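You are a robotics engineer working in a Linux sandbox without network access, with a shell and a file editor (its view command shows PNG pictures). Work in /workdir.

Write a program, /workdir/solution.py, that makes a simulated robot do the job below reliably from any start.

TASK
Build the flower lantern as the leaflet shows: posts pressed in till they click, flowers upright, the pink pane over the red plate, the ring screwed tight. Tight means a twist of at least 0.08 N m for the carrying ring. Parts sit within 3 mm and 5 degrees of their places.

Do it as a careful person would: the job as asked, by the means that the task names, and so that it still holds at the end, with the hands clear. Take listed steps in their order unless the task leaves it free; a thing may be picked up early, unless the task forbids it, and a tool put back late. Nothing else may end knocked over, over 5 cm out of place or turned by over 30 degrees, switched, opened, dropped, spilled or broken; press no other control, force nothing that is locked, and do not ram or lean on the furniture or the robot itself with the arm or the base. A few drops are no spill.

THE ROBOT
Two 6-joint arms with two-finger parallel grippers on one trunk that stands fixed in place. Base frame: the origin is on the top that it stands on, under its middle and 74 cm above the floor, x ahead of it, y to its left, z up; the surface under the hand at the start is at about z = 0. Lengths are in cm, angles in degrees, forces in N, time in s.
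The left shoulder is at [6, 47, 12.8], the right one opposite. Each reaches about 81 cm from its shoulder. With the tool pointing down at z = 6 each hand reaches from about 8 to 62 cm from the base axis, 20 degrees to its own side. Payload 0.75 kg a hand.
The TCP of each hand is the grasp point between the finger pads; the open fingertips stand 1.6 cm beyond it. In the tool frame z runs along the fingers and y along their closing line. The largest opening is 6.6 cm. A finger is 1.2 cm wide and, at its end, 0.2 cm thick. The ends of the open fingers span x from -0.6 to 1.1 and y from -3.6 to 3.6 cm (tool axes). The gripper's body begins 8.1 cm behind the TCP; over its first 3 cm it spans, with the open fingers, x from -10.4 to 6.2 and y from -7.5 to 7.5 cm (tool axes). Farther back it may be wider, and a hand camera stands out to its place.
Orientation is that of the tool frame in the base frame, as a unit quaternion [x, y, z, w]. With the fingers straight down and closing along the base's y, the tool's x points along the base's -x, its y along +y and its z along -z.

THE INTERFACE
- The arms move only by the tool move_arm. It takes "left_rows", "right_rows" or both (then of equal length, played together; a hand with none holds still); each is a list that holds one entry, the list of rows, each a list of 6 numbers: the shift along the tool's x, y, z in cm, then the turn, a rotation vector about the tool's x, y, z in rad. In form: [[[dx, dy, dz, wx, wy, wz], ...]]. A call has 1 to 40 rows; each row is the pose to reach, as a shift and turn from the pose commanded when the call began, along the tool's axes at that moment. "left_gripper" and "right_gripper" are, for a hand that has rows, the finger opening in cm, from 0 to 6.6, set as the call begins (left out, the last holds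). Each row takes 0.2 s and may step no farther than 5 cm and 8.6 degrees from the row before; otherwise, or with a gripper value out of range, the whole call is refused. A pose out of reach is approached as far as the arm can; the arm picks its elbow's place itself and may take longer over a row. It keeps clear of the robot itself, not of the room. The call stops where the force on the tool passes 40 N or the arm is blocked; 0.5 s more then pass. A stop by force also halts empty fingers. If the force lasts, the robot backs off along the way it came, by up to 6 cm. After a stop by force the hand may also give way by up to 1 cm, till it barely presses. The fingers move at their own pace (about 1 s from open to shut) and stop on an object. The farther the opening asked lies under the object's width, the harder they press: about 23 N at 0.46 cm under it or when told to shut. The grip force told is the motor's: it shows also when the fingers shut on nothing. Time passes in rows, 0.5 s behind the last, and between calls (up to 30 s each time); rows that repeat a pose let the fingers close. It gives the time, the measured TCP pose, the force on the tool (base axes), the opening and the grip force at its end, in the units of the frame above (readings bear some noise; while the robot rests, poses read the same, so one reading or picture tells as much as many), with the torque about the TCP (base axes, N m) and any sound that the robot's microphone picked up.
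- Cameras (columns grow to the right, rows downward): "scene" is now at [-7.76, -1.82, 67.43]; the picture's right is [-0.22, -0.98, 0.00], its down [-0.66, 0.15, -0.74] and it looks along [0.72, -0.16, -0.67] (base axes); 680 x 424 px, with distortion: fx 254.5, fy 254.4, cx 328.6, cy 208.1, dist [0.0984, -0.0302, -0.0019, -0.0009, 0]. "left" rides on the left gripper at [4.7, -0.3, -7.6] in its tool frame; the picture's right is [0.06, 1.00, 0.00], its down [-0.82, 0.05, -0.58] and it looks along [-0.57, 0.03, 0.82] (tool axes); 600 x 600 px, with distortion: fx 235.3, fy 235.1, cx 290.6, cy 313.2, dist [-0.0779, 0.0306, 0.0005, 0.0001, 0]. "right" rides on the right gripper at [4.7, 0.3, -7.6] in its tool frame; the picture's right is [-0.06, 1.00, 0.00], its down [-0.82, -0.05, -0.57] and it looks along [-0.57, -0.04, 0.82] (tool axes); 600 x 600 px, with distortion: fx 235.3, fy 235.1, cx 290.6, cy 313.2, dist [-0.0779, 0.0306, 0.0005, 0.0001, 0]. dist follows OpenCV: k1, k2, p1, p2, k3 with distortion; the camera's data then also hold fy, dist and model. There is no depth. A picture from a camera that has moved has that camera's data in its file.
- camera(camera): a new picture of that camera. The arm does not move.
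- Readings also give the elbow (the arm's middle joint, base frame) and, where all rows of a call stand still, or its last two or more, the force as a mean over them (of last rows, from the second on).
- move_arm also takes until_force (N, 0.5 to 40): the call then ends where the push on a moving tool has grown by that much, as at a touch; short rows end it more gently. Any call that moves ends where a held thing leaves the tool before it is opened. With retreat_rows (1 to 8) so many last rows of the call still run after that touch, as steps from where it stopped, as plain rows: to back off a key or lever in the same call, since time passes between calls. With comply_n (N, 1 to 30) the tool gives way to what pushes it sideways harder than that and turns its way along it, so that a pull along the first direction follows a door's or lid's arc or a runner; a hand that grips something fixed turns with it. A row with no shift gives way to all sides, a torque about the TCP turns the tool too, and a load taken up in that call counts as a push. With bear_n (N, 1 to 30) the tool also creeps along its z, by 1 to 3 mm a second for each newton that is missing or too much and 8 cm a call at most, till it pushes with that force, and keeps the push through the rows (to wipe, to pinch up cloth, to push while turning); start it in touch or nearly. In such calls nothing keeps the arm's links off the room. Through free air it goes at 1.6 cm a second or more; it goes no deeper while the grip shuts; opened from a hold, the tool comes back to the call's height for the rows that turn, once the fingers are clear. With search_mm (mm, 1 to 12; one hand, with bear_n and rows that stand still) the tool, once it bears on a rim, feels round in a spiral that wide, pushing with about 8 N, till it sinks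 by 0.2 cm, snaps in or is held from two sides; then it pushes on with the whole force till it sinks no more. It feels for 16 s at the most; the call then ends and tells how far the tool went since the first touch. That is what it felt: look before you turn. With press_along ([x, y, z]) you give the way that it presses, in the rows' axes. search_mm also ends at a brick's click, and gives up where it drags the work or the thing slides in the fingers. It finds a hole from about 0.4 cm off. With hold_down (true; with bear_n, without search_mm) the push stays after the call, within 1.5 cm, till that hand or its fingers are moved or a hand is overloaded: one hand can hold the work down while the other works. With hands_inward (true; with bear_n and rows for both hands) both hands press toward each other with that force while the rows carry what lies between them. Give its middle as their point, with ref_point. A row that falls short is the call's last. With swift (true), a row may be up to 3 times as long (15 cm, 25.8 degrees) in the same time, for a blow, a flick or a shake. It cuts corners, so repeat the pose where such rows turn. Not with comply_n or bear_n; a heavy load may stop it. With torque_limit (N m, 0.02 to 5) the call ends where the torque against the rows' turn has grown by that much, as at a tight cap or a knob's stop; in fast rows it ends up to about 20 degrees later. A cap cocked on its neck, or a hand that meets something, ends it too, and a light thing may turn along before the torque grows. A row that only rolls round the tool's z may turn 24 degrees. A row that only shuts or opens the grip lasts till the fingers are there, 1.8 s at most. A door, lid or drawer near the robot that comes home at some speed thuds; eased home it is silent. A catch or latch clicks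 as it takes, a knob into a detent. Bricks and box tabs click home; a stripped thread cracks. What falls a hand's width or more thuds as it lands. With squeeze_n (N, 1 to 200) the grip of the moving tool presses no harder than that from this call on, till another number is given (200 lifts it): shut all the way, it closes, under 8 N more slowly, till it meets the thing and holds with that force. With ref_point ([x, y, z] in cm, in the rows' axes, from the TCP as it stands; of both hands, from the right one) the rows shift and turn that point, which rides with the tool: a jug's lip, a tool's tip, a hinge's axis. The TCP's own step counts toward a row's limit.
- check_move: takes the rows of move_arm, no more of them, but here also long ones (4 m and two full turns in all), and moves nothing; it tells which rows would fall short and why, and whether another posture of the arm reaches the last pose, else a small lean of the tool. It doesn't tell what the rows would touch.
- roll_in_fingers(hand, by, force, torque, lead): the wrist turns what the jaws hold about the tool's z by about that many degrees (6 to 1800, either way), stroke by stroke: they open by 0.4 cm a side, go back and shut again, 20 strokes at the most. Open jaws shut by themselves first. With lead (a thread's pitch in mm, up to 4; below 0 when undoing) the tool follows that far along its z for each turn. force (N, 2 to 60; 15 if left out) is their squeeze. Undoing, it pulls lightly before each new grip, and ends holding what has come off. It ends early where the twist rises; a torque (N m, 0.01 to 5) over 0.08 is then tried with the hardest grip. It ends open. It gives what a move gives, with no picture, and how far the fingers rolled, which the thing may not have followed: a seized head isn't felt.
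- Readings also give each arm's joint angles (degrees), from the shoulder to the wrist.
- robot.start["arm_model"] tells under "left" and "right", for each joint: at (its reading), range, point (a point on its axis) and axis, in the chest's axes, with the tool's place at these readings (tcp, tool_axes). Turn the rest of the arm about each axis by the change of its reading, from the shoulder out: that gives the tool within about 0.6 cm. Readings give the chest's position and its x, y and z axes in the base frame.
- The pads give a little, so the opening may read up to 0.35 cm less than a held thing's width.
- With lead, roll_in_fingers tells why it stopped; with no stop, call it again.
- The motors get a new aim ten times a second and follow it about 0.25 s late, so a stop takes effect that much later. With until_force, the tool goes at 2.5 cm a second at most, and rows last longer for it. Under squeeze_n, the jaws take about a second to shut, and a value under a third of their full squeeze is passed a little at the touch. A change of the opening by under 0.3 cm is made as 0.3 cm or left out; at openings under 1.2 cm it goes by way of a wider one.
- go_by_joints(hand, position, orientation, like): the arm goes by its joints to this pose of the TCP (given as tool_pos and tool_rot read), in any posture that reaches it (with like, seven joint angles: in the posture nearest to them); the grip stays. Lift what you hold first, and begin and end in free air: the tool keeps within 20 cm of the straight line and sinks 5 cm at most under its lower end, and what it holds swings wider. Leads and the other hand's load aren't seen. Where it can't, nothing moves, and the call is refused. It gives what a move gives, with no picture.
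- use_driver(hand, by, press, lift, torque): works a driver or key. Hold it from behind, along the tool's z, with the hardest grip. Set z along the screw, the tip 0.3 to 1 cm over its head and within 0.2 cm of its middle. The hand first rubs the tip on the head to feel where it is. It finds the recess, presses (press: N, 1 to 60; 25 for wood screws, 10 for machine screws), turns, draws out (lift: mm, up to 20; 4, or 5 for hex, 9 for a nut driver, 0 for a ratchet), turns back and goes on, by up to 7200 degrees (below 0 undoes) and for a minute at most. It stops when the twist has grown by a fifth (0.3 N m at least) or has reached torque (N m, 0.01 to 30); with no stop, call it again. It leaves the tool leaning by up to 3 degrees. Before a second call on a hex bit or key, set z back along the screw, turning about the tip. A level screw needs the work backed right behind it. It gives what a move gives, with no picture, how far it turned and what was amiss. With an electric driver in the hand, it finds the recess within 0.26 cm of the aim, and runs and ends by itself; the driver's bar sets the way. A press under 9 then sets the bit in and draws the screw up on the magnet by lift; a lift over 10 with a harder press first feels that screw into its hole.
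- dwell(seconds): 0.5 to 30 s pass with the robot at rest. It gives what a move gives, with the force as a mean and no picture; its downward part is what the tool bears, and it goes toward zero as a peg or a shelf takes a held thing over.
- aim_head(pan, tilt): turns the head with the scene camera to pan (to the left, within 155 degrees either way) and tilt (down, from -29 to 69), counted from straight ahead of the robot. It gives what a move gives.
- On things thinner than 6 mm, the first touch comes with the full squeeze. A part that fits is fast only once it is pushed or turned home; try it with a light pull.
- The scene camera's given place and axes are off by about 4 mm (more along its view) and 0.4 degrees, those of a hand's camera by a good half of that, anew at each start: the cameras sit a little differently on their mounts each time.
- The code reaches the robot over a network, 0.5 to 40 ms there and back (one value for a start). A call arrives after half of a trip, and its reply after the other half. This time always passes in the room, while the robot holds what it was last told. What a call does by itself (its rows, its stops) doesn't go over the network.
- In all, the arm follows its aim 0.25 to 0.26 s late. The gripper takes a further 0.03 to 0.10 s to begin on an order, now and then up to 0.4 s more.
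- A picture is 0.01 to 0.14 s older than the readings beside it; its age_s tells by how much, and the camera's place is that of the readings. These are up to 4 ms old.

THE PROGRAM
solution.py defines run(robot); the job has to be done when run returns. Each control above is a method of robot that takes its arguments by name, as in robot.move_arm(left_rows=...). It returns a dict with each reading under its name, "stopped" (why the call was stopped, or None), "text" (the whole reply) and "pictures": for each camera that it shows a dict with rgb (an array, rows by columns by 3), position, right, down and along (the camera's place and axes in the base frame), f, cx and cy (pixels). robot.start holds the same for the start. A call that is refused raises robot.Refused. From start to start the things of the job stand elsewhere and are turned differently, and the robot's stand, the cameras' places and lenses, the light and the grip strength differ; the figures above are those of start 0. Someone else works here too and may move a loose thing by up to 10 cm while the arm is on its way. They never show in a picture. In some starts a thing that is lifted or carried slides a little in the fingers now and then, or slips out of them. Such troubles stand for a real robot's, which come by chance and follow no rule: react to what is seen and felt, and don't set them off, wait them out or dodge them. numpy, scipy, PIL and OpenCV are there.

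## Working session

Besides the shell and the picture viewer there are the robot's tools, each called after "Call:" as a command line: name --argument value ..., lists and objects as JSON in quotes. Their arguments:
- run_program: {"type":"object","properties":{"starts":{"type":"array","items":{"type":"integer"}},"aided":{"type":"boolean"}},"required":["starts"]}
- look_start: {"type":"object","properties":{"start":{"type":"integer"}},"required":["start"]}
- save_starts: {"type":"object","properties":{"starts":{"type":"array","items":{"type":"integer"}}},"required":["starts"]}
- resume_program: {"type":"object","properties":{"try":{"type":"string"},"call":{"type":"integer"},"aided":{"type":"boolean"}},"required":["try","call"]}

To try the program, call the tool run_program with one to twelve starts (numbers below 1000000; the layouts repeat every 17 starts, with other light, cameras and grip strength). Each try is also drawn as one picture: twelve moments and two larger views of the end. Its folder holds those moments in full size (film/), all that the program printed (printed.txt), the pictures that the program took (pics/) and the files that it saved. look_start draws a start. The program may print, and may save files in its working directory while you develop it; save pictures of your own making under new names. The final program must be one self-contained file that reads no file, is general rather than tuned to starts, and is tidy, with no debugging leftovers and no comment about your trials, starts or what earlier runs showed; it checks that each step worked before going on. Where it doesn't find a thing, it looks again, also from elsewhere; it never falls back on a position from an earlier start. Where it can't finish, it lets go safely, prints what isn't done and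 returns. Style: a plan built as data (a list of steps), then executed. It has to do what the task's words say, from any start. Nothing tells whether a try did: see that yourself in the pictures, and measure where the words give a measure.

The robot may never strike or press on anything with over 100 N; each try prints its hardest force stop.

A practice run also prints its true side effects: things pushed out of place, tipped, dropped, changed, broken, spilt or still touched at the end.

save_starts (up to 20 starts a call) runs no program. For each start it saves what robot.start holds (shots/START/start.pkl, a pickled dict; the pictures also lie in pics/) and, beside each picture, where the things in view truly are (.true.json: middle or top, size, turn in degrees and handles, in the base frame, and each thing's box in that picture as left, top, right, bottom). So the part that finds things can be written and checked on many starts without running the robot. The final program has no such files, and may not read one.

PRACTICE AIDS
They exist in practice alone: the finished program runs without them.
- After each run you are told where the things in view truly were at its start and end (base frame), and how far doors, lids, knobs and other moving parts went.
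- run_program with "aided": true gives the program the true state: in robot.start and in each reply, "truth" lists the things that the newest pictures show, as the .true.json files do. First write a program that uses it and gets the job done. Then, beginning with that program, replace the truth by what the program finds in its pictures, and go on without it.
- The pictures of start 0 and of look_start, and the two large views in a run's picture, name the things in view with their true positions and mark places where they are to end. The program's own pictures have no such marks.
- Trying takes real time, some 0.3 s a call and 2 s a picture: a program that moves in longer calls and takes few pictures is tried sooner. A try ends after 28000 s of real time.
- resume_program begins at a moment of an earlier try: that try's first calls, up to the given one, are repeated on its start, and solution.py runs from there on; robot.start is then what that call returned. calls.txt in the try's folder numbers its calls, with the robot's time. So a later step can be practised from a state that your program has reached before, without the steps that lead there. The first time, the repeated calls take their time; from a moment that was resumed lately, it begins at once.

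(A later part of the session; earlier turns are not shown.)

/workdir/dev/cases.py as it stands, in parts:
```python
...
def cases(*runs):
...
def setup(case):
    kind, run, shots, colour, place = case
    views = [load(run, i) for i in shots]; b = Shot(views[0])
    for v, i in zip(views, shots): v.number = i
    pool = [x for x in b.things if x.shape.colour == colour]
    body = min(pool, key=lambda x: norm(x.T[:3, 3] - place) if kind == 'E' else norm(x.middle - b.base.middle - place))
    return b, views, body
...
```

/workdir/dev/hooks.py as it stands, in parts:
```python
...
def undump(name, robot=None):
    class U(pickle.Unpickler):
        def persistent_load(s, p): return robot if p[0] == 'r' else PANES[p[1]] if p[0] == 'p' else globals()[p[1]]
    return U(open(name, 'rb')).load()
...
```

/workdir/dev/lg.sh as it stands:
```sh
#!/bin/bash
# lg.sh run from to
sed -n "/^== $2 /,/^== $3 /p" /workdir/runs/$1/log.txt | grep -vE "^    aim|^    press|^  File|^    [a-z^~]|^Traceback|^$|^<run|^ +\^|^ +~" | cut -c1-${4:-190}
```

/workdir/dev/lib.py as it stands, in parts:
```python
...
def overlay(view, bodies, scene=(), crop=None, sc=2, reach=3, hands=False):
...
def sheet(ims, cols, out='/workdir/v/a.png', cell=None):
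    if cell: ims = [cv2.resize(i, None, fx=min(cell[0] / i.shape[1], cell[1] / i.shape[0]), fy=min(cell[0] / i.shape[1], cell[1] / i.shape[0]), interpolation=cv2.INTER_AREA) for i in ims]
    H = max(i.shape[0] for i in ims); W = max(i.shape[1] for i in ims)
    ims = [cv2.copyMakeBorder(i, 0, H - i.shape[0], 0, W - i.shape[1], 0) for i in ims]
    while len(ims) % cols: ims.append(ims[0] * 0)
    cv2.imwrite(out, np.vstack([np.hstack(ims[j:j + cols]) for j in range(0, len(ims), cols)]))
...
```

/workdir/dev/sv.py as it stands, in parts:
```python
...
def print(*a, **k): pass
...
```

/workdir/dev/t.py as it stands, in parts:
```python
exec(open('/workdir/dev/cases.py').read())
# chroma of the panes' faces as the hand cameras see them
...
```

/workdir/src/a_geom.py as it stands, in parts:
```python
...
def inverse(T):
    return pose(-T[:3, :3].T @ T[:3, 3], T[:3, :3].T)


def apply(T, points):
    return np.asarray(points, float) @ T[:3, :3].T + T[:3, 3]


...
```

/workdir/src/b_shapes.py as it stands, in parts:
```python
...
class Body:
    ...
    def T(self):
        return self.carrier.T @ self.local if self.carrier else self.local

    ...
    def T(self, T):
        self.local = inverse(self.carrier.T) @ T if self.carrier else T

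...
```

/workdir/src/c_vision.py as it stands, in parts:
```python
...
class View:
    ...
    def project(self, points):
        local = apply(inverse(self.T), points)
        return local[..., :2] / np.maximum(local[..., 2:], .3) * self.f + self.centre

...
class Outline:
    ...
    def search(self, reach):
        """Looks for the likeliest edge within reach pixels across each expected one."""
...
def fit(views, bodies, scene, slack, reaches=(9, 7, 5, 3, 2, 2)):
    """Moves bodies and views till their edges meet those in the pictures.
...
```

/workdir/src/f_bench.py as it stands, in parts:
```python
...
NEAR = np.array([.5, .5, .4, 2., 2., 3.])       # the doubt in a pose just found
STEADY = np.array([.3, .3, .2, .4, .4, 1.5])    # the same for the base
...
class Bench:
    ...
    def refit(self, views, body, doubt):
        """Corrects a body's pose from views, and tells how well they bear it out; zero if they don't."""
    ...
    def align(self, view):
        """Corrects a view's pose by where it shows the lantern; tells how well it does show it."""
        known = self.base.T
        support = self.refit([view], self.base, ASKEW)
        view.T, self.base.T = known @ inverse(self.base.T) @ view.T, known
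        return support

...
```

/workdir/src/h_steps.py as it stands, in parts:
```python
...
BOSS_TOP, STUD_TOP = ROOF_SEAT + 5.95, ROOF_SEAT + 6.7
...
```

View /workdir/v/a.png

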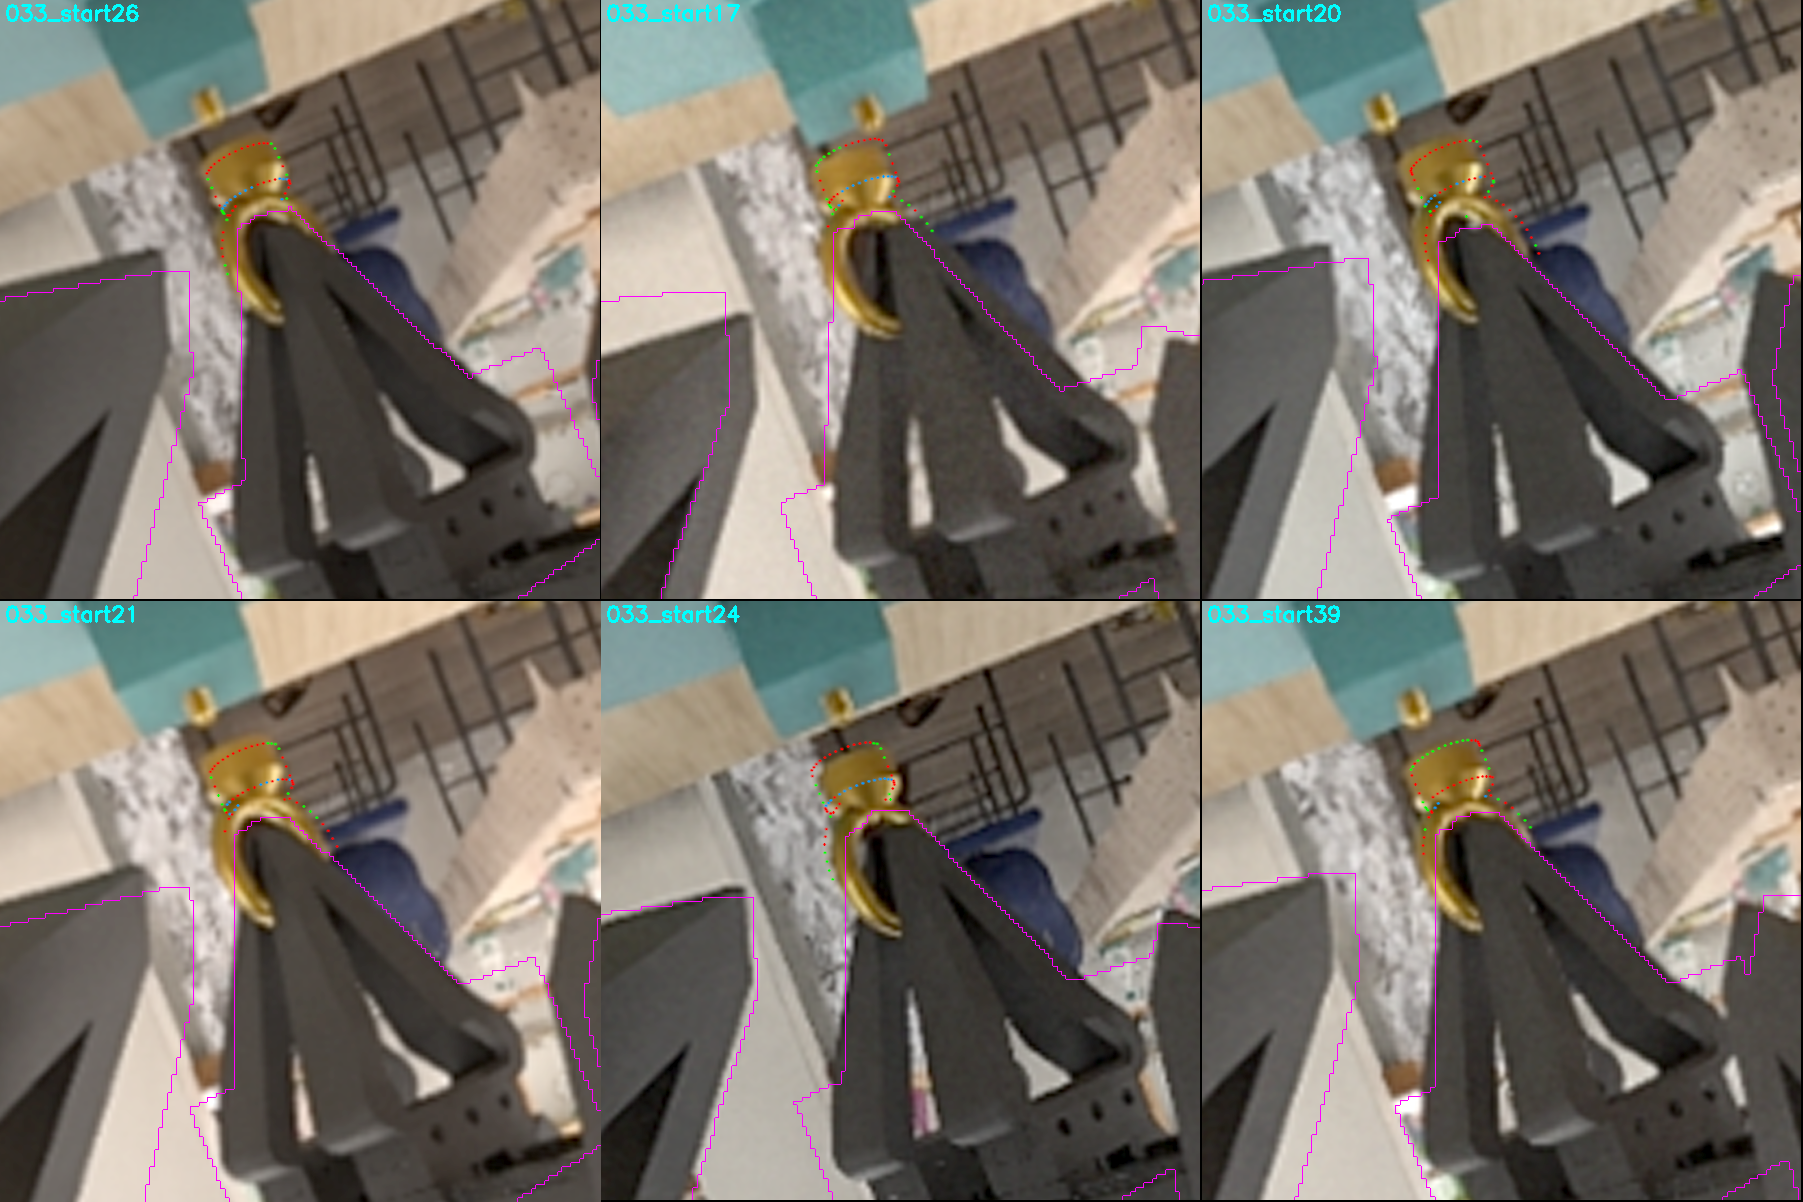

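```bash
cd /workdir; for r in 17 39; do echo "### $r"; bash dev/lg.sh 033_start$r above_ring ring 230 | grep -E "rel gold|dip|turned|Trouble|nut" | sed -E 's/rel gold.*lean/lean/; s/base.*//; s/foot//' | cut -c1-100 | paste - - | cut -c1-150 | head -48; done
```

```text
### 17
  lean 21.7 err [-0.13 -0.29 -0.15] tilt 2  [20.3, 24.8] 	  nut [-1.59  0.76  0.6 ]
  lean 21.2 err [-0.01 -0.34 -0.13] tilt 3  [20.3, 24.8] 	  nut [0.15 0.08 0.64]
  dip [ 0.29 -0.09  0.01] [7.9, 6.8, 0.4] [ 0.03 -1.24  1.45 -0.19 -0.88 -0.11]	  turned [ 1.27 -1.52  0.05] [15.4, 16.2, 8.8] [ 0.01 -1.13  1.35 -0.1
  lean 19.2 err [-0.55 -0.05 -0.27] tilt 19  [19.7, 25.0] 	  nut [ 1.92 -1.82  0.25]
  lean 19.9 err [-0.68 -0.11 -0.22] tilt 19  [20.4, 25.6] 	  nut [ 2.09 -1.64  0.9 ]
  lean 21.6 err [ 0.17 -0.49 -0.16] tilt 18  [20.1, 25.4] 	  nut [-0.94  0.61  0.69]
  dip [0.   0.44 0.06] [-0.5, 0.0, 7.1] [0.07 1.07 0.37 0.06 0.01 0.02]	  turned [ 0.74 -0.48 -0.48] [-2.4, -2.7, 0.0] [ 0.26  0.31  0.56 -0.   -0.19 
  lean 23.2 err [-0.58 -0.3  -0.32] tilt 18  [19.0, 24.2] 	  nut [ 1.49 -1.45 -0.53]
  lean 24.3 err [-0.61 -0.29 -0.22] tilt 18  [19.9, 25.1] 	  nut [ 1.54 -1.61  0.48]
  lean 25.9 err [ 0.07 -0.67 -0.24] tilt 17  [20.0, 25.2] 	  nut [-0.8   0.55  0.58]
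  dip [0.09 0.01 0.13] [-2.3, -3.2, 4.8] [ 0.03  1.22  0.26  0.21  0.05 -0.12]	  turned [ 0.77 -0.95 -0.43] [2.7, 1.8, 5.6] [-0.05  0.95 -0.42  0.02  
  lean 25.5 err [-0.56 -0.32 -0.29] tilt 19  [19.0, 24.2] 	  nut [ 1.55 -1.59 -0.47]
  lean 24.6 err [-0.63 -0.11 -0.21] tilt 19  [19.7, 25.0] 	  nut [ 1.33 -1.79  0.29]
  lean 28.1 err [ 0.19 -0.57 -0.21] tilt 18  [20.1, 25.3] 	  nut [-0.85  0.77  0.74]
  dip [0.09 0.07 0.02] [-10.1, -10.0, -1.5] [-0.07  1.19  0.08  0.21  0.12 -0.18]	  turned [ 0.92 -0.14  0.04] [2.7, 2.7, 1.0] [0.   1.   0.45 0.   0.
  lean 23.9 err [-0.17 -0.73 -0.25] tilt 17  [19.4, 24.5] 	  nut [ 1.44 -0.18 -0.05]
  lean 20.0 err [-0.22 -0.81 -0.16] tilt 18  [20.7, 25.9] 	  nut [ 1.25 -0.32  1.3 ]
  lean 20.5 err [ 0.34 -0.54 -0.2 ] tilt 19  [19.9, 25.1] 	  nut [-0.67 -0.1   0.45]
  dip [-0.07  0.05 -0.39] [3.8, 4.3, 6.4] [-0.02  1.03 -0.14 -0.16  0.18 -0.35]	  turned [-0.36  0.29 -0.4 ] [-2.6, 2.6, 4.2] [-1.42  0.94  0.01 -0.64
  lean 20.1 err [-0.58 -0.1  -0.17] tilt 19  [19.0, 24.3] 	  nut [-0.   -0.12 -0.41]
### 39
  lean 0.7 err [-0.11 -0.17 -0.13] tilt 1  [20.7, 25.1] 	  nut [ 0.15 -0.25  0.79]
  lean 1.2 err [-0.29 -0.   -0.06] tilt 2  [20.9, 25.3] 	  nut [-0.11  0.2   1.06]
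  dip [ 0.15  0.01 -0.01] [-13.3, -13.6, -7.1] [ 0.05  1.16  0.17 -0.35 -0.11  0.18]	  turned [ 0.24 -0.25 -0.04] [1.6, 1.8, 7.0] [ 0.07  0.81  0.69 -
  lean 3.8 err [-0.07 -0.4  -0.12] tilt 8  [19.6, 24.4] 	  nut [-0.08  0.04 -0.1 ]
  lean 7.5 err [-0.   -0.38 -0.07] tilt 8  [20.4, 25.2] 	  nut [0.44 0.07 0.77]
  lean 8.7 err [-0.32 -0.17 -0.1 ] tilt 9  [20.3, 25.1] 	  nut [ 0.02 -0.19  0.64]
  dip [ 0.06  0.14 -0.12] [11.3, 10.5, 16.2] [-0.05  1.54 -0.77  0.1   0.69 -0.02]	  turned [ 0.19 -0.22 -0.12] [1.3, 1.3, 6.5] [-0.04  1.26 -0.31  0.
  lean 10.7 err [-0.12 -0.35 -0.1 ] tilt 9  [19.5, 24.4] 	  nut [ 0.06 -0.03 -0.04]
  lean 10.4 err [-0.02 -0.36 -0.16] tilt 9  [19.9, 24.7] 	  nut [-0.05 -0.08  0.2 ]
  lean 8.9 err [-0.28 -0.16 -0.05] tilt 9  [20.3, 25.1] 	  nut [ 0.34 -0.29  0.69]
  dip [ 0.06  0.01 -0.06] [-10.5, -10.2, -1.4] [ 0.01  0.93  0.34 -0.01 -0.34 -0.21]	  turned [ 0.24 -0.29 -0.06] [6.1, 6.2, 12.9] [ 0.06  0.65  0.83 
  lean 8.2 err [ 0.01 -0.5  -0.15] tilt 8  [19.5, 24.4] 	  nut [ 0.04 -0.11 -0.11]
  lean 7.1 err [-0.02  0.12 -0.23] tilt 8  [19.9, 24.7] 	  nut [ 0.18 -0.    0.11]
  lean 8.3 err [-0.31 -0.16 -0.11] tilt 8  [20.6, 25.4] 	  nut [0.22 0.05 0.93]
  dip [ 0.02  0.1  -0.15] [-0.4, -0.1, 9.5] [-0.06  1.08 -0.08  0.03  0.13 -0.01]	  turned [ 0.27 -0.22 -0.12] [5.1, 5.1, 13.0] [ 0.15  0.91  0.26 -0.
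  lean 8.8 err [-0.05 -0.36 -0.14] tilt 8  [19.6, 24.4] 	  nut [ 0.02 -0.07 -0.09]
  lean 10.2 err [-0.08 -0.16 -0.21] tilt 8  [19.7, 24.5] 	  nut [ 0.03 -0.07 -0.05]
  lean 9.7 err [-0.37 -0.27 -0.12] tilt 8  [20.5, 25.3] 	  nut [0.32 0.04 0.83]
  dip [-0.06  0.04 -0.14] [-12.3, -13.3, -6.1] [-0.01  0.98  0.12 -0.06  0.04 -0.31]	  turned [ 0.15 -0.33 -0.13] [5.5, 3.4, 11.4] [ 0.13  0.56  0.84 
  lean 10.5 err [-0.1  -0.32 -0.1 ] tilt 8  [19.5, 24.4] 	  nut [ 0.04 -0.08 -0.04]
  lean 9.7 err [-0.04 -0.23 -0.15] tilt 8  [19.9, 24.7] 	  nut [0.15 0.16 0.2 ]
  lean 10.0 err [-0.22 -0.12 -0.13] tilt 8  [20.3, 25.1] 	  nut [ 0.13 -0.21  0.62]
  dip [-0.06  0.03 -0.17] [-11.9, -11.6, -3.5] [-0.1   1.25 -0.14  0.06  0.34 -0.41]	  turned [ 0.17 -0.42 -0.15] [-8.7, -9.4, -1.4] [ 0.13  1.04  0.2
  lean 10.6 err [-0.11 -0.11 -0.1 ] tilt 8  [19.5, 24.4] 	  nut [ 0.04 -0.09 -0.04]
  lean 9.0 err [-0.1  -0.15 -0.08] tilt 8  [19.8, 24.6] 	  nut [-0.02  0.05  0.17]
  lean 8.8 err [-0.28  0.07 -0.1 ] tilt 8  [20.6, 25.4] 	  nut [ 0.35 -0.09  0.94]
  dip [-0.05  0.03 -0.14] [0.1, 1.3, 5.7] [-0.    1.11 -0.11  0.02  0.65  0.02]	  turned [ 0.08 -0.36 -0.14] [-4.1, -4.7, 2.1] [ 0.26  0.97  0.11 -0.3
  lean 7.4 err [ 0.23 -0.23 -0.03] tilt 8  [19.5, 24.3] 	  nut [-0.01 -0.05 -0.08]
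  lean 7.8 err [-0.11  0.03 -0.02] tilt 8  [19.9, 24.7] 	  nut [-0.08  0.05  0.32]
  lean 7.4 err [-0.26  0.15 -0.07] tilt 8  [20.4, 25.2] 	  nut [ 0.11 -0.13  0.76]
  dip [ 0.02  0.09 -0.11] [-7.0, -7.5, -0.1] [-0.02  0.96  0.21 -0.21 -0.12 -0.03]	  turned [ 0.38 -0.23 -0.12] [-10.8, -11.1, -3.4] [ 0.09  0.65  0.7
  lean 9.3 err [-0.08 -0.11 -0.04] tilt 8  [19.5, 24.3] 	  nut [ 0.06 -0.1  -0.09]
  lean 9.1 err [-0.11  0.2  -0.15] tilt 8  [19.8, 24.6] 	  nut [-0.   -0.02  0.09]
  lean 7.1 err [-0.3   0.   -0.01] tilt 8  [20.2, 25.0] 	  nut [0.11 0.05 0.62]
  dip [0.2  0.23 0.02] [-13.1, -13.9, -3.1] [-0.03  0.8   0.74 -0.09 -0.14 -0.13]	  turned [ 0.39 -0.18  0.09] [-5.0, -6.3, 2.0] [ 0.05  0.68  1.08  0
  lean 7.8 err [-0.12 -0.34 -0.15] tilt 8  [19.7, 24.5] 	  nut [ 0.23  0.02 -0.01]
  lean 7.8 err [-0.12 -0.53 -0.19] tilt 8  [20.0, 24.8] 	  nut [0.45 0.3  0.25]
  lean 8.6 err [-0.34 -0.   -0.06] tilt 8  [20.5, 25.2] 	  nut [ 0.2  -0.18  0.78]
  dip [-0.12 -0.04 -0.15] [-11.2, -11.9, -5.4] [ 0.04  1.12 -0.15 -0.15  0.39 -0.14]	  turned [ 0.08 -0.48 -0.14] [4.6, 5.5, 10.1] [ 0.18  0.82  0.36 
  lean 10.4 err [ 0.07 -0.06 -0.02] tilt 8  [19.5, 24.4] 	  nut [ 0.04 -0.08 -0.06]
  lean 8.2 err [ 0.09 -0.12 -0.1 ] tilt 8  [20.1, 24.9] 	  nut [-0.11  0.05  0.45]
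Trouble in trying to set the ring on its stud: the thread does not catch	  lean 13.4 err [-0.32  0.05 -0.12] tilt 11  [20.3, 25.3] 
  nut [-0.01  1.23  0.77]	  lean 7.7 err [-0.29  0.1  -0.08] tilt 8  [20.3, 25.1] 
  nut [ 0.   -0.07  0.66]	  dip [ 0.03  0.09 -0.14] [4.5, 5.7, 11.3] [-0.11  1.18 -0.21  0.25  0.25  0.08]
  turned [ 0.26 -0.32 -0.09] [4.4, 4.1, 11.6] [ 0.14  0.98  0.21  0.06 -0.16  0.53]	  lean 9.8 err [-0.07 -0.08 -0.12] tilt 8  [19.5, 24.4] 
  nut [ 0.06 -0.08 -0.07]	  lean 8.7 err [ 0.11 -0.13 -0.16] tilt 8  [19.9, 24.7] 
  nut [-0.05 -0.01  0.19]	  lean 8.0 err [-0.29  0.05 -0.09] tilt 8  [20.4, 25.1] 
  nut [ 0.25 -0.29  0.75]	  dip [ 0.01  0.13 -0.1 ] [-13.4, -14.4, -5.0] [-0.09  1.32 -0.37  0.15  0.09 -0.47]
```

```bash
cd /workdir; cat > dev/ringlog.py <<'EOF'
import re, sys, glob
for run in sorted(sum((glob.glob('/workdir/runs/%s*' % a) for a in sys.argv[1:]), [])):
    t = open(run + '/log.txt').read()
    if '== above_ring' not in t: continue
    t = t[t.index('== above_ring'):].split('== ring ')[0]; print(run[-11:])
    rows = t.split('\n'); k = 0
    for i, l in enumerate(rows):
        if l.startswith('  dip'):
            before = [x for x in rows[:i] if x.startswith('  rel')][-1]; after = [x for x in rows[i:] if x.startswith('  rel')][:1]; nut = [x for x in rows[i:] if x.startswith('  nut')][:1]
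            f = lambda x: 'lean %s tilt %s foot %s' % re.search(r'lean (\S+) .*tilt (\S+) foot \[(\S+),', x).groups()
            g = lambda x: re.search(r'\[.*?\]', x)[0]
            k += 1
            if k < 5 or len([x for x in rows[i:] if x.startswith('  dip')]) < 3: print('  ', k, f(before), '| dip', g(l), 'turned', g(rows[i + 1]) if 'turned' in rows[i+1] else rows[i+1][:30], '|', f(after[0]) if after else '', g(nut[0]) if nut else '')
EOF
python3 dev/ringlog.py 032 033
```

```text
032_start17
   1 lean 11.4 tilt 1 foot 20.7 | dip [0.07 0.07 0.09] turned [ 1.34 -1.37 -0.43] | lean 11.0 tilt 5 foot 19.3 [ 1.76 -1.76 -0.49]
   2 lean 15.8 tilt 4 foot 20.4 | dip [ 0.26 -0.16 -0.27] turned [ 1.08 -2.04 -0.77] | lean 16.9 tilt 15 foot 18.9 [ 1.58 -2.72 -0.6 ]
   3 lean 22.0 tilt 14 foot 20.2 | dip [ 0.24 -0.04 -0.18] turned [ 1.56 -2.26 -0.78] | lean 25.7 tilt 26 foot 18.6 [ 2.08 -2.82 -0.66]
   4 lean 30.1 tilt 25 foot 19.8 | dip [ 0.24  0.01 -0.09] turned    [784] STOP stopped in row 7 | lean 22.6 tilt 36 foot 19.0 [ 1.03 -0.79  0.08]
   10 lean 57.2 tilt 84 foot 19.6 | dip [ 0.06  0.2  -0.01] turned [ 2.26 -2.03 -0.62] | lean 108.2 tilt 137 foot 19.4 [-0.93  1.56  3.47]
   11 lean 56.6 tilt 84 foot 19.1 | dip [ 0.29  0.03 -0.41] turned [ 1.88 -2.37 -0.7 ] | lean 54.1 tilt 86 foot 17.6 [ 1.63 -2.38 -0.84]
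032_start18
   1 lean 3.0 tilt 3 foot 20.5 | dip [ 0.03 -0.39 -0.06] turned [ 0.02 -0.42 -0.06] | lean 6.6 tilt 6 foot 19.7 [-0.17 -0.41 -0.  ]
   2 lean 6.1 tilt 4 foot 20.4 | dip [ 0.03 -0.04 -0.  ] turned [ 0.44 -0.28 -0.2 ] | lean 5.1 tilt 0 foot 19.6 [ 0.07 -0.19 -0.29]
032_start19
   1 lean 1.6 tilt 1 foot 20.7 | dip [-0.23  0.06  0.04] turned [-0.13 -0.23 -0.35] | lean 4.8 tilt 0 foot 19.6 [ 0.06 -0.21 -0.3 ]
032_start22
   1 lean 2.4 tilt 1 foot 20.6 | dip [-0.06 -0.02 -0.02] turned [ 0.01 -0.27 -0.35] | lean 2.3 tilt 0 foot 19.6 [ 0.03 -0.21 -0.32]
032_start23
   1 lean 4.0 tilt 2 foot 20.5 | dip [ 0.07 -0.09  0.02] turned [ 0.15 -0.11  0.03] | lean 4.8 tilt 1 foot 19.8 [-0.01  0.1   0.  ]
   2 lean 4.5 tilt 2 foot 20.4 | dip [0.22 0.22 0.04] turned [ 0.69 -0.21  0.05] | lean 3.8 tilt 1 foot 19.9 [0.42 0.06 0.03]
   3 lean 5.8 tilt 2 foot 20.5 | dip [-0.19 -0.17  0.06] turned [-0.32 -0.    0.04] | lean 3.0 tilt 2 foot 19.8 [-0.49  0.27 -0.05]
   4 lean 4.2 tilt 2 foot 20.0 | dip [ 0.01  0.15 -0.11] turned [ 0.32 -0.12 -0.24] | lean 4.2 tilt 1 foot 19.6 [ 0.08 -0.14 -0.32]
032_start29
   1 lean 2.0 tilt 1 foot 20.3 | dip [0.2  0.12 0.06] turned [ 0.14 -0.19 -0.31] | lean 3.5 tilt 0 foot 19.6 [ 0.06 -0.08 -0.3 ]
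032_start30
   1 lean 1.4 tilt 2 foot 20.3 | dip [ 0.14  0.06 -0.01] turned [ 0.53 -0.75 -0.01] | lean 2.7 tilt 5 foot 19.8 [ 0.65 -0.58 -0.02]
   2 lean 4.0 tilt 4 foot 20.5 | dip [-0.03  0.07 -0.17] turned [ 0.26 -0.39 -0.23] | lean 4.2 tilt 0 foot 19.6 [ 0.1  -0.16 -0.31]
032_start31
   1 lean 1.6 tilt 0 foot 20.5 | dip [-0.1  -0.06  0.03] turned [-0.04 -0.08 -0.02] | lean 3.9 tilt 3 foot 19.8 [-0.18  0.07  0.01]
   2 lean 5.3 tilt 2 foot 20.7 | dip [0.16 0.2  0.04] turned [ 0.55 -0.27  0.03] | lean 5.2 tilt 1 foot 19.9 [ 0.42 -0.14  0.02]
   3 lean 5.3 tilt 0 foot 20.4 | dip [-0.03 -0.09  0.05] turned [ 0.32 -0.39 -0.29] | lean 4.6 tilt 0 foot 19.6 [ 0.08 -0.18 -0.28]
032_start33
   1 lean 4.5 tilt 2 foot 20.5 | dip [ 0.05 -0.15  0.06] turned [-0.22  0.08  0.04] | lean 4.5 tilt 1 foot 19.9 [-0.15  0.12  0.05]
   2 lean 4.3 tilt 2 foot 20.3 | dip [ 0.    0.08 -0.21] turned [ 0.   -0.11 -0.26] | lean 3.8 tilt 0 foot 19.6 [ 0.05 -0.12 -0.3 ]
033_start17
   1 lean 21.2 tilt 3 foot 20.3 | dip [ 0.29 -0.09  0.01] turned [ 1.27 -1.52  0.05] | lean 19.2 tilt 19 foot 19.7 [ 1.92 -1.82  0.25]
   2 lean 21.6 tilt 18 foot 20.1 | dip [0.   0.44 0.06] turned [ 0.74 -0.48 -0.48] | lean 23.2 tilt 18 foot 19.0 [ 1.49 -1.45 -0.53]
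   3 lean 25.9 tilt 17 foot 20.0 | dip [0.09 0.01 0.13] turned [ 0.77 -0.95 -0.43] | lean 25.5 tilt 19 foot 19.0 [ 1.55 -1.59 -0.47]
   4 lean 28.1 tilt 18 foot 20.1 | dip [0.09 0.07 0.02] turned    [781] STOP stopped in row 1 | lean 23.9 tilt 17 foot 19.4 [ 1.44 -0.18 -0.05]
   5 lean 20.5 tilt 19 foot 19.9 | dip [-0.07  0.05 -0.39] turned [-0.36  0.29 -0.4 ] | lean 20.1 tilt 19 foot 19.0 [-0.   -0.12 -0.41]
033_start20
   1 lean 2.5 tilt 1 foot 20.5 | dip [-0.02 -0.01 -0.38] turned [ 0.1  -0.04 -0.44] | lean 2.4 tilt 0 foot 19.6 [-0.05  0.05 -0.26]
033_start21
   1 lean 3.7 tilt 3 foot 20.5 | dip [ 0.09  0.08 -0.06] turned [-0.05 -0.08 -0.32] | lean 2.8 tilt 1 foot 19.6 [-0.07  0.06 -0.24]
033_start24
   1 lean 2.3 tilt 2 foot 20.5 | dip [-0.06  0.1  -0.16] turned [ 0.11 -0.64 -0.34] | lean 2.8 tilt 0 foot 19.6 [ 0.   -0.29 -0.4 ]
033_start26
   1 lean 4.6 tilt 1 foot 19.7 | dip [ 0.1  -0.13  0.99] turned [-0.06 -0.04  0.93] | lean 5.3 tilt 0 foot 19.6 [-0.19  0.21  1.09]
033_start27
   1 lean 2.0 tilt 2 foot 20.3 | dip [0.14 0.01 0.02] turned [ 0.24 -0.52 -0.24] | lean 2.1 tilt 0 foot 19.6 [ 0.04 -0.25 -0.35]
033_start39
   1 lean 1.2 tilt 2 foot 20.9 | dip [ 0.15  0.01 -0.01] turned [ 0.24 -0.25 -0.04] | lean 3.8 tilt 8 foot 19.6 [-0.08  0.04 -0.1 ]
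   2 lean 8.7 tilt 9 foot 20.3 | dip [ 0.06  0.14 -0.12] turned [ 0.19 -0.22 -0.12] | lean 10.7 tilt 9 foot 19.5 [ 0.06 -0.03 -0.04]
   3 lean 8.9 tilt 9 foot 20.3 | dip [ 0.06  0.01 -0.06] turned [ 0.24 -0.29 -0.06] | lean 8.2 tilt 8 foot 19.5 [ 0.04 -0.11 -0.11]
   4 lean 8.3 tilt 8 foot 20.6 | dip [ 0.02  0.1  -0.15] turned [ 0.27 -0.22 -0.12] | lean 8.8 tilt 8 foot 19.6 [ 0.02 -0.07 -0.09]
   16 lean 7.7 tilt 7 foot 20.3 | dip [-0.1   0.05 -0.13] turned [ 0.15 -0.31 -0.11] | lean 9.6 tilt 7 foot 19.5 [ 0.05 -0.12 -0.1 ]
   17 lean 8.9 tilt 7 foot 20.1 | dip [-0.04  0.08 -0.09] turned [ 0.25 -0.32 -0.1 ] | lean 10.8 tilt 8 foot 19.5 [ 0.08 -0.12 -0.15]
```

```bash
cd /workdir; cat > /tmp/p4.py <<'EOF'
exec(open('/workdir/dev/cases.py').read())
ims=[]
cs=[c for c in cases(sys.argv[1]) if c[0]=='C' and c[3]=='gold']
for k in map(int, sys.argv[2:]):
    b,views,body=setup(cs[k]); b.witness=None
    seen=b.refit(views[:1], b.base, STEADY); b.align(views[1]); b.refit(views, body, NEAR)
    fit(views, b.framework+[body], b.things, {b.base:STEADY, body:NEAR, views[1]:STEADY}, (5,3,2,2))
    for v in views:
        p = v.project(apply(body.T,1.2*Z)); r = 3*v.f[0]/((body.middle-v.T[:3,3])@v.T[:3,2]); crop=np.r_[np.maximum(p-r,0),p+r].astype(int)
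        im=overlay(v,[body]+b.framework,b.things,crop=crop,sc=450/(2*r)); im=np.clip((im/255.)**.8*255,0,255).astype(np.uint8); cv2.putText(im,'%d %s'%(v.number,(inverse(b.base.T)@body.T)[:3,3]-STUD_TOP*Z),(5,20),0,.6,(255,255,0),2); ims.append(im)
sheet(ims,4)
EOF
python3 /tmp/p4.py 033_start39 1 2 4 5 7 8 | grep -v refit
```

```text
(no output)
```

View /workdir/v/a.png

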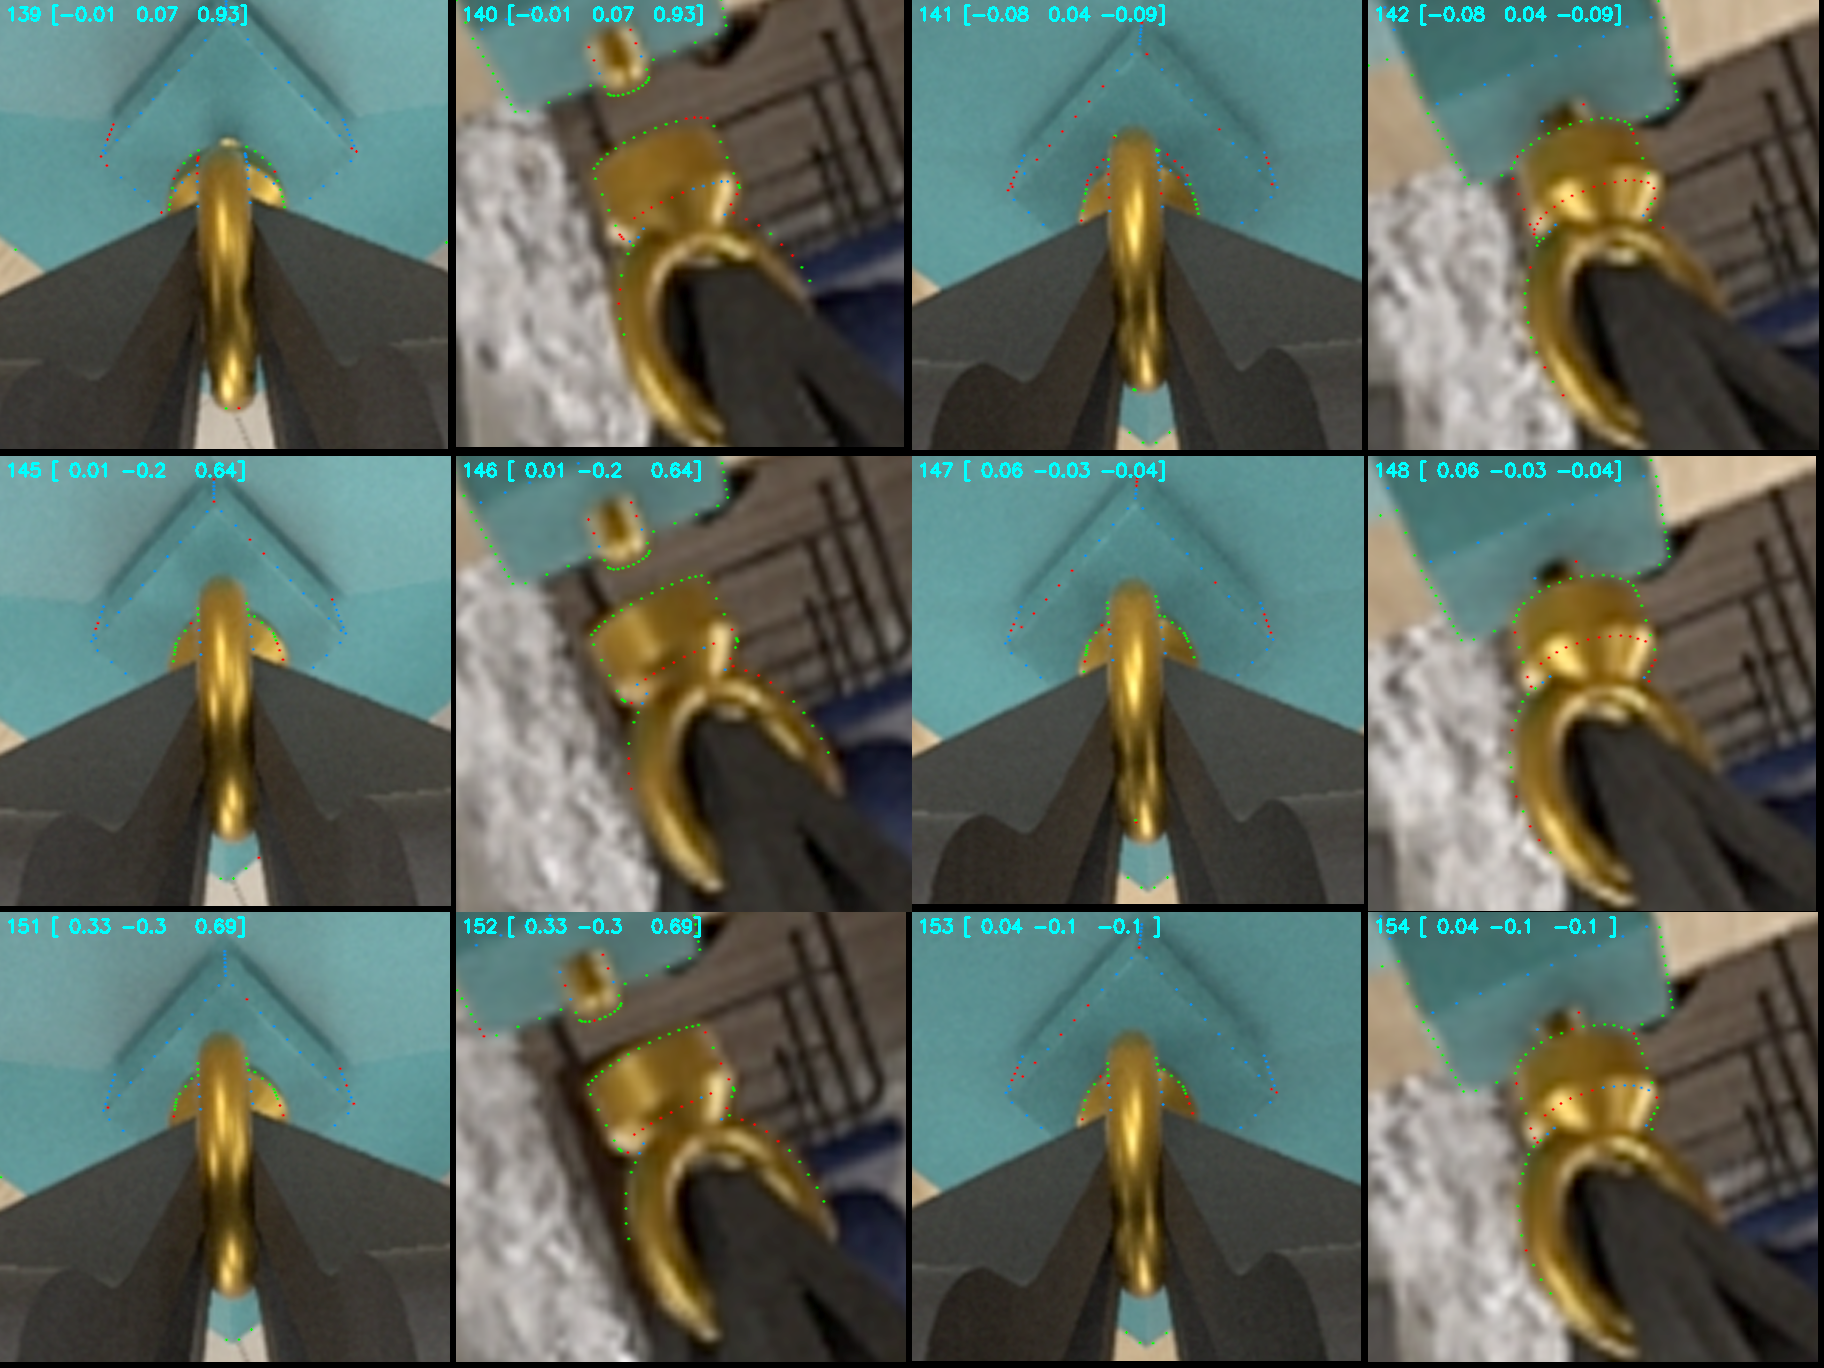

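```bash
cd /workdir; cat > /tmp/p5.py <<'EOF'
exec(open('/workdir/dev/lib.py').read())
for run in sys.argv[1:]:
    _, n, k = undump(f'/workdir/runs/{run}/state_ring.pkl'); print(run, n, k)
    for i in range(k - 3, k + 5):
        s = undump(f'/workdir/runs/{run}/shot{i:03d}.pkl'); print('  ', i, s['call'], [(t['centre'], t['yaw'], t['tilt'], t['foot_top_z']) for t in s['truth'] if 'ring' in t['name']])
EOF
python3 /tmp/p5.py 033_start17 033_start39 033_start20; for r in 17 39; do bash dev/lg.sh 033_start$r ring tight | grep -E "turned|regrip|STOP" | head -8; done
```

```text
033_start17 813 176
   173 799 [([38.6, -11.4, 22.5], -44.0, 19, [19.9, 25.1])]
   174 809 [([38.7, -10.7, 21.6], 138.0, 19, [19.0, 24.3])]
   175 811 [([38.7, -10.7, 21.6], 138.0, 19, [19.0, 24.3])]
   176 818 [([39.2, -11.1, 21.8], 139.0, 1, [19.7, 24.0])]
   177 828 [([39.2, -10.8, 21.8], -41.0, 0, [19.6, 23.9])]
   178 840 [([39.3, -10.8, 21.7], 139.0, 1, [19.6, 23.9])]
   179 853 [([39.4, -10.7, 21.7], -42.0, 1, [19.5, 23.9])]
   180 869 [([39.5, -10.7, 21.6], 147.0, 1, [19.5, 23.8])]
033_start39 1119 245
   242 1106 [([40.5, -11.7, 22.5], -43.0, 7, [20.1, 24.9])]
   243 1115 [([40.1, -11.2, 21.9], 138.0, 8, [19.5, 24.3])]
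   244 1117 [([40.1, -11.2, 21.9], 138.0, 8, [19.5, 24.3])]
   245 1124 [([40.3, -11.3, 21.8], 137.0, 0, [19.6, 23.9])]
   246 1138 [([40.3, -11.1, 21.7], -40.0, 0, [19.6, 23.9])]
   247 1149 [([40.0, -11.3, 21.7], 142.0, 0, [19.5, 23.8])]
   248 1162 [([40.1, -11.1, 21.6], -38.0, 0, [19.5, 23.8])]
   249 1173 [([40.3, -11.1, 21.6], 142.0, 0, [19.4, 23.7])]
033_start20 674 146
   143 659 [([39.7, -11.2, 22.7], 138.0, 1, [20.5, 24.9])]
   144 670 [([39.6, -11.2, 21.7], -41.0, 0, [19.6, 23.9])]
   145 672 [([39.6, -11.2, 21.7], -41.0, 0, [19.6, 23.9])]
   146 679 [([39.6, -11.2, 21.7], -41.0, 0, [19.6, 23.9])]
   147 691 [([39.7, -11.2, 21.7], 141.0, 0, [19.5, 23.8])]
   148 702 [([39.5, -11.3, 21.6], -39.0, 0, [19.5, 23.8])]
   149 712 [([39.5, -11.4, 21.6], 141.0, 0, [19.4, 23.7])]
   150 722 [([39.5, -11.5, 21.5], -38.0, 0, [19.4, 23.7])]
  regrip [ 0.09 -0.01 -0.26 -0.14  0.2  -0.26] 0.5
  turned 179 twist 0.01 [-1.32  0.85  0.39 -0.7  -0.17  0.52] [ 39.25 -10.83  22.45]
  regrip [ 0.07  0.02 -0.53 -0.57  0.37 -0.01] 0.5
  turned 180 twist 0.02 [-1.38  0.69  0.63 -0.61 -0.11  0.35] [ 39.02 -10.65  22.19]
  regrip [-0.03  0.02 -0.05 -0.17  0.46 -0.05] 0.5
  turned 180 twist 0.09 [-0.9   0.79  0.51 -0.54 -0.51  0.31] [ 39.49 -10.72  22.68]
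  regrip [-0.01 -0.04  0.37  0.48 -0.41  0.17] 0.5
  turned 180 twist 0.05 [-1.11  1.03  0.06 -0.51  0.26  0.42] [ 39.27 -10.84  23.1 ]
  regrip [ 0.18 -0.04  0.09 -0.13 -0.01  0.13] 0.48
  turned 180 twist 0.03 [-0.09  0.65  0.77 -0.14 -0.61  0.38] [ 39.71 -11.24  22.83]
  regrip [-0.13 -0.01  0.05  0.4  -0.24 -0.03] 0.43
  turned 180 twist 0.02 [ 0.4   1.18 -0.19  0.14 -0.11  0.34] [ 39.5  -11.63  22.74]
  regrip [ 0.09  0.09 -0.19  0.12 -0.    0.01] 0.53
  turned 180 twist 0.03 [0.19 0.87 0.32 0.16 0.1  0.42] [ 39.49 -11.49  22.5 ]
  regrip [ 0.04  0.1  -0.35 -0.01  0.3   0.18] 0.5
  turned 179 twist -0.03 [0.34 1.04 0.03 0.19 0.24 0.57] [ 39.72 -11.39  22.32]
```

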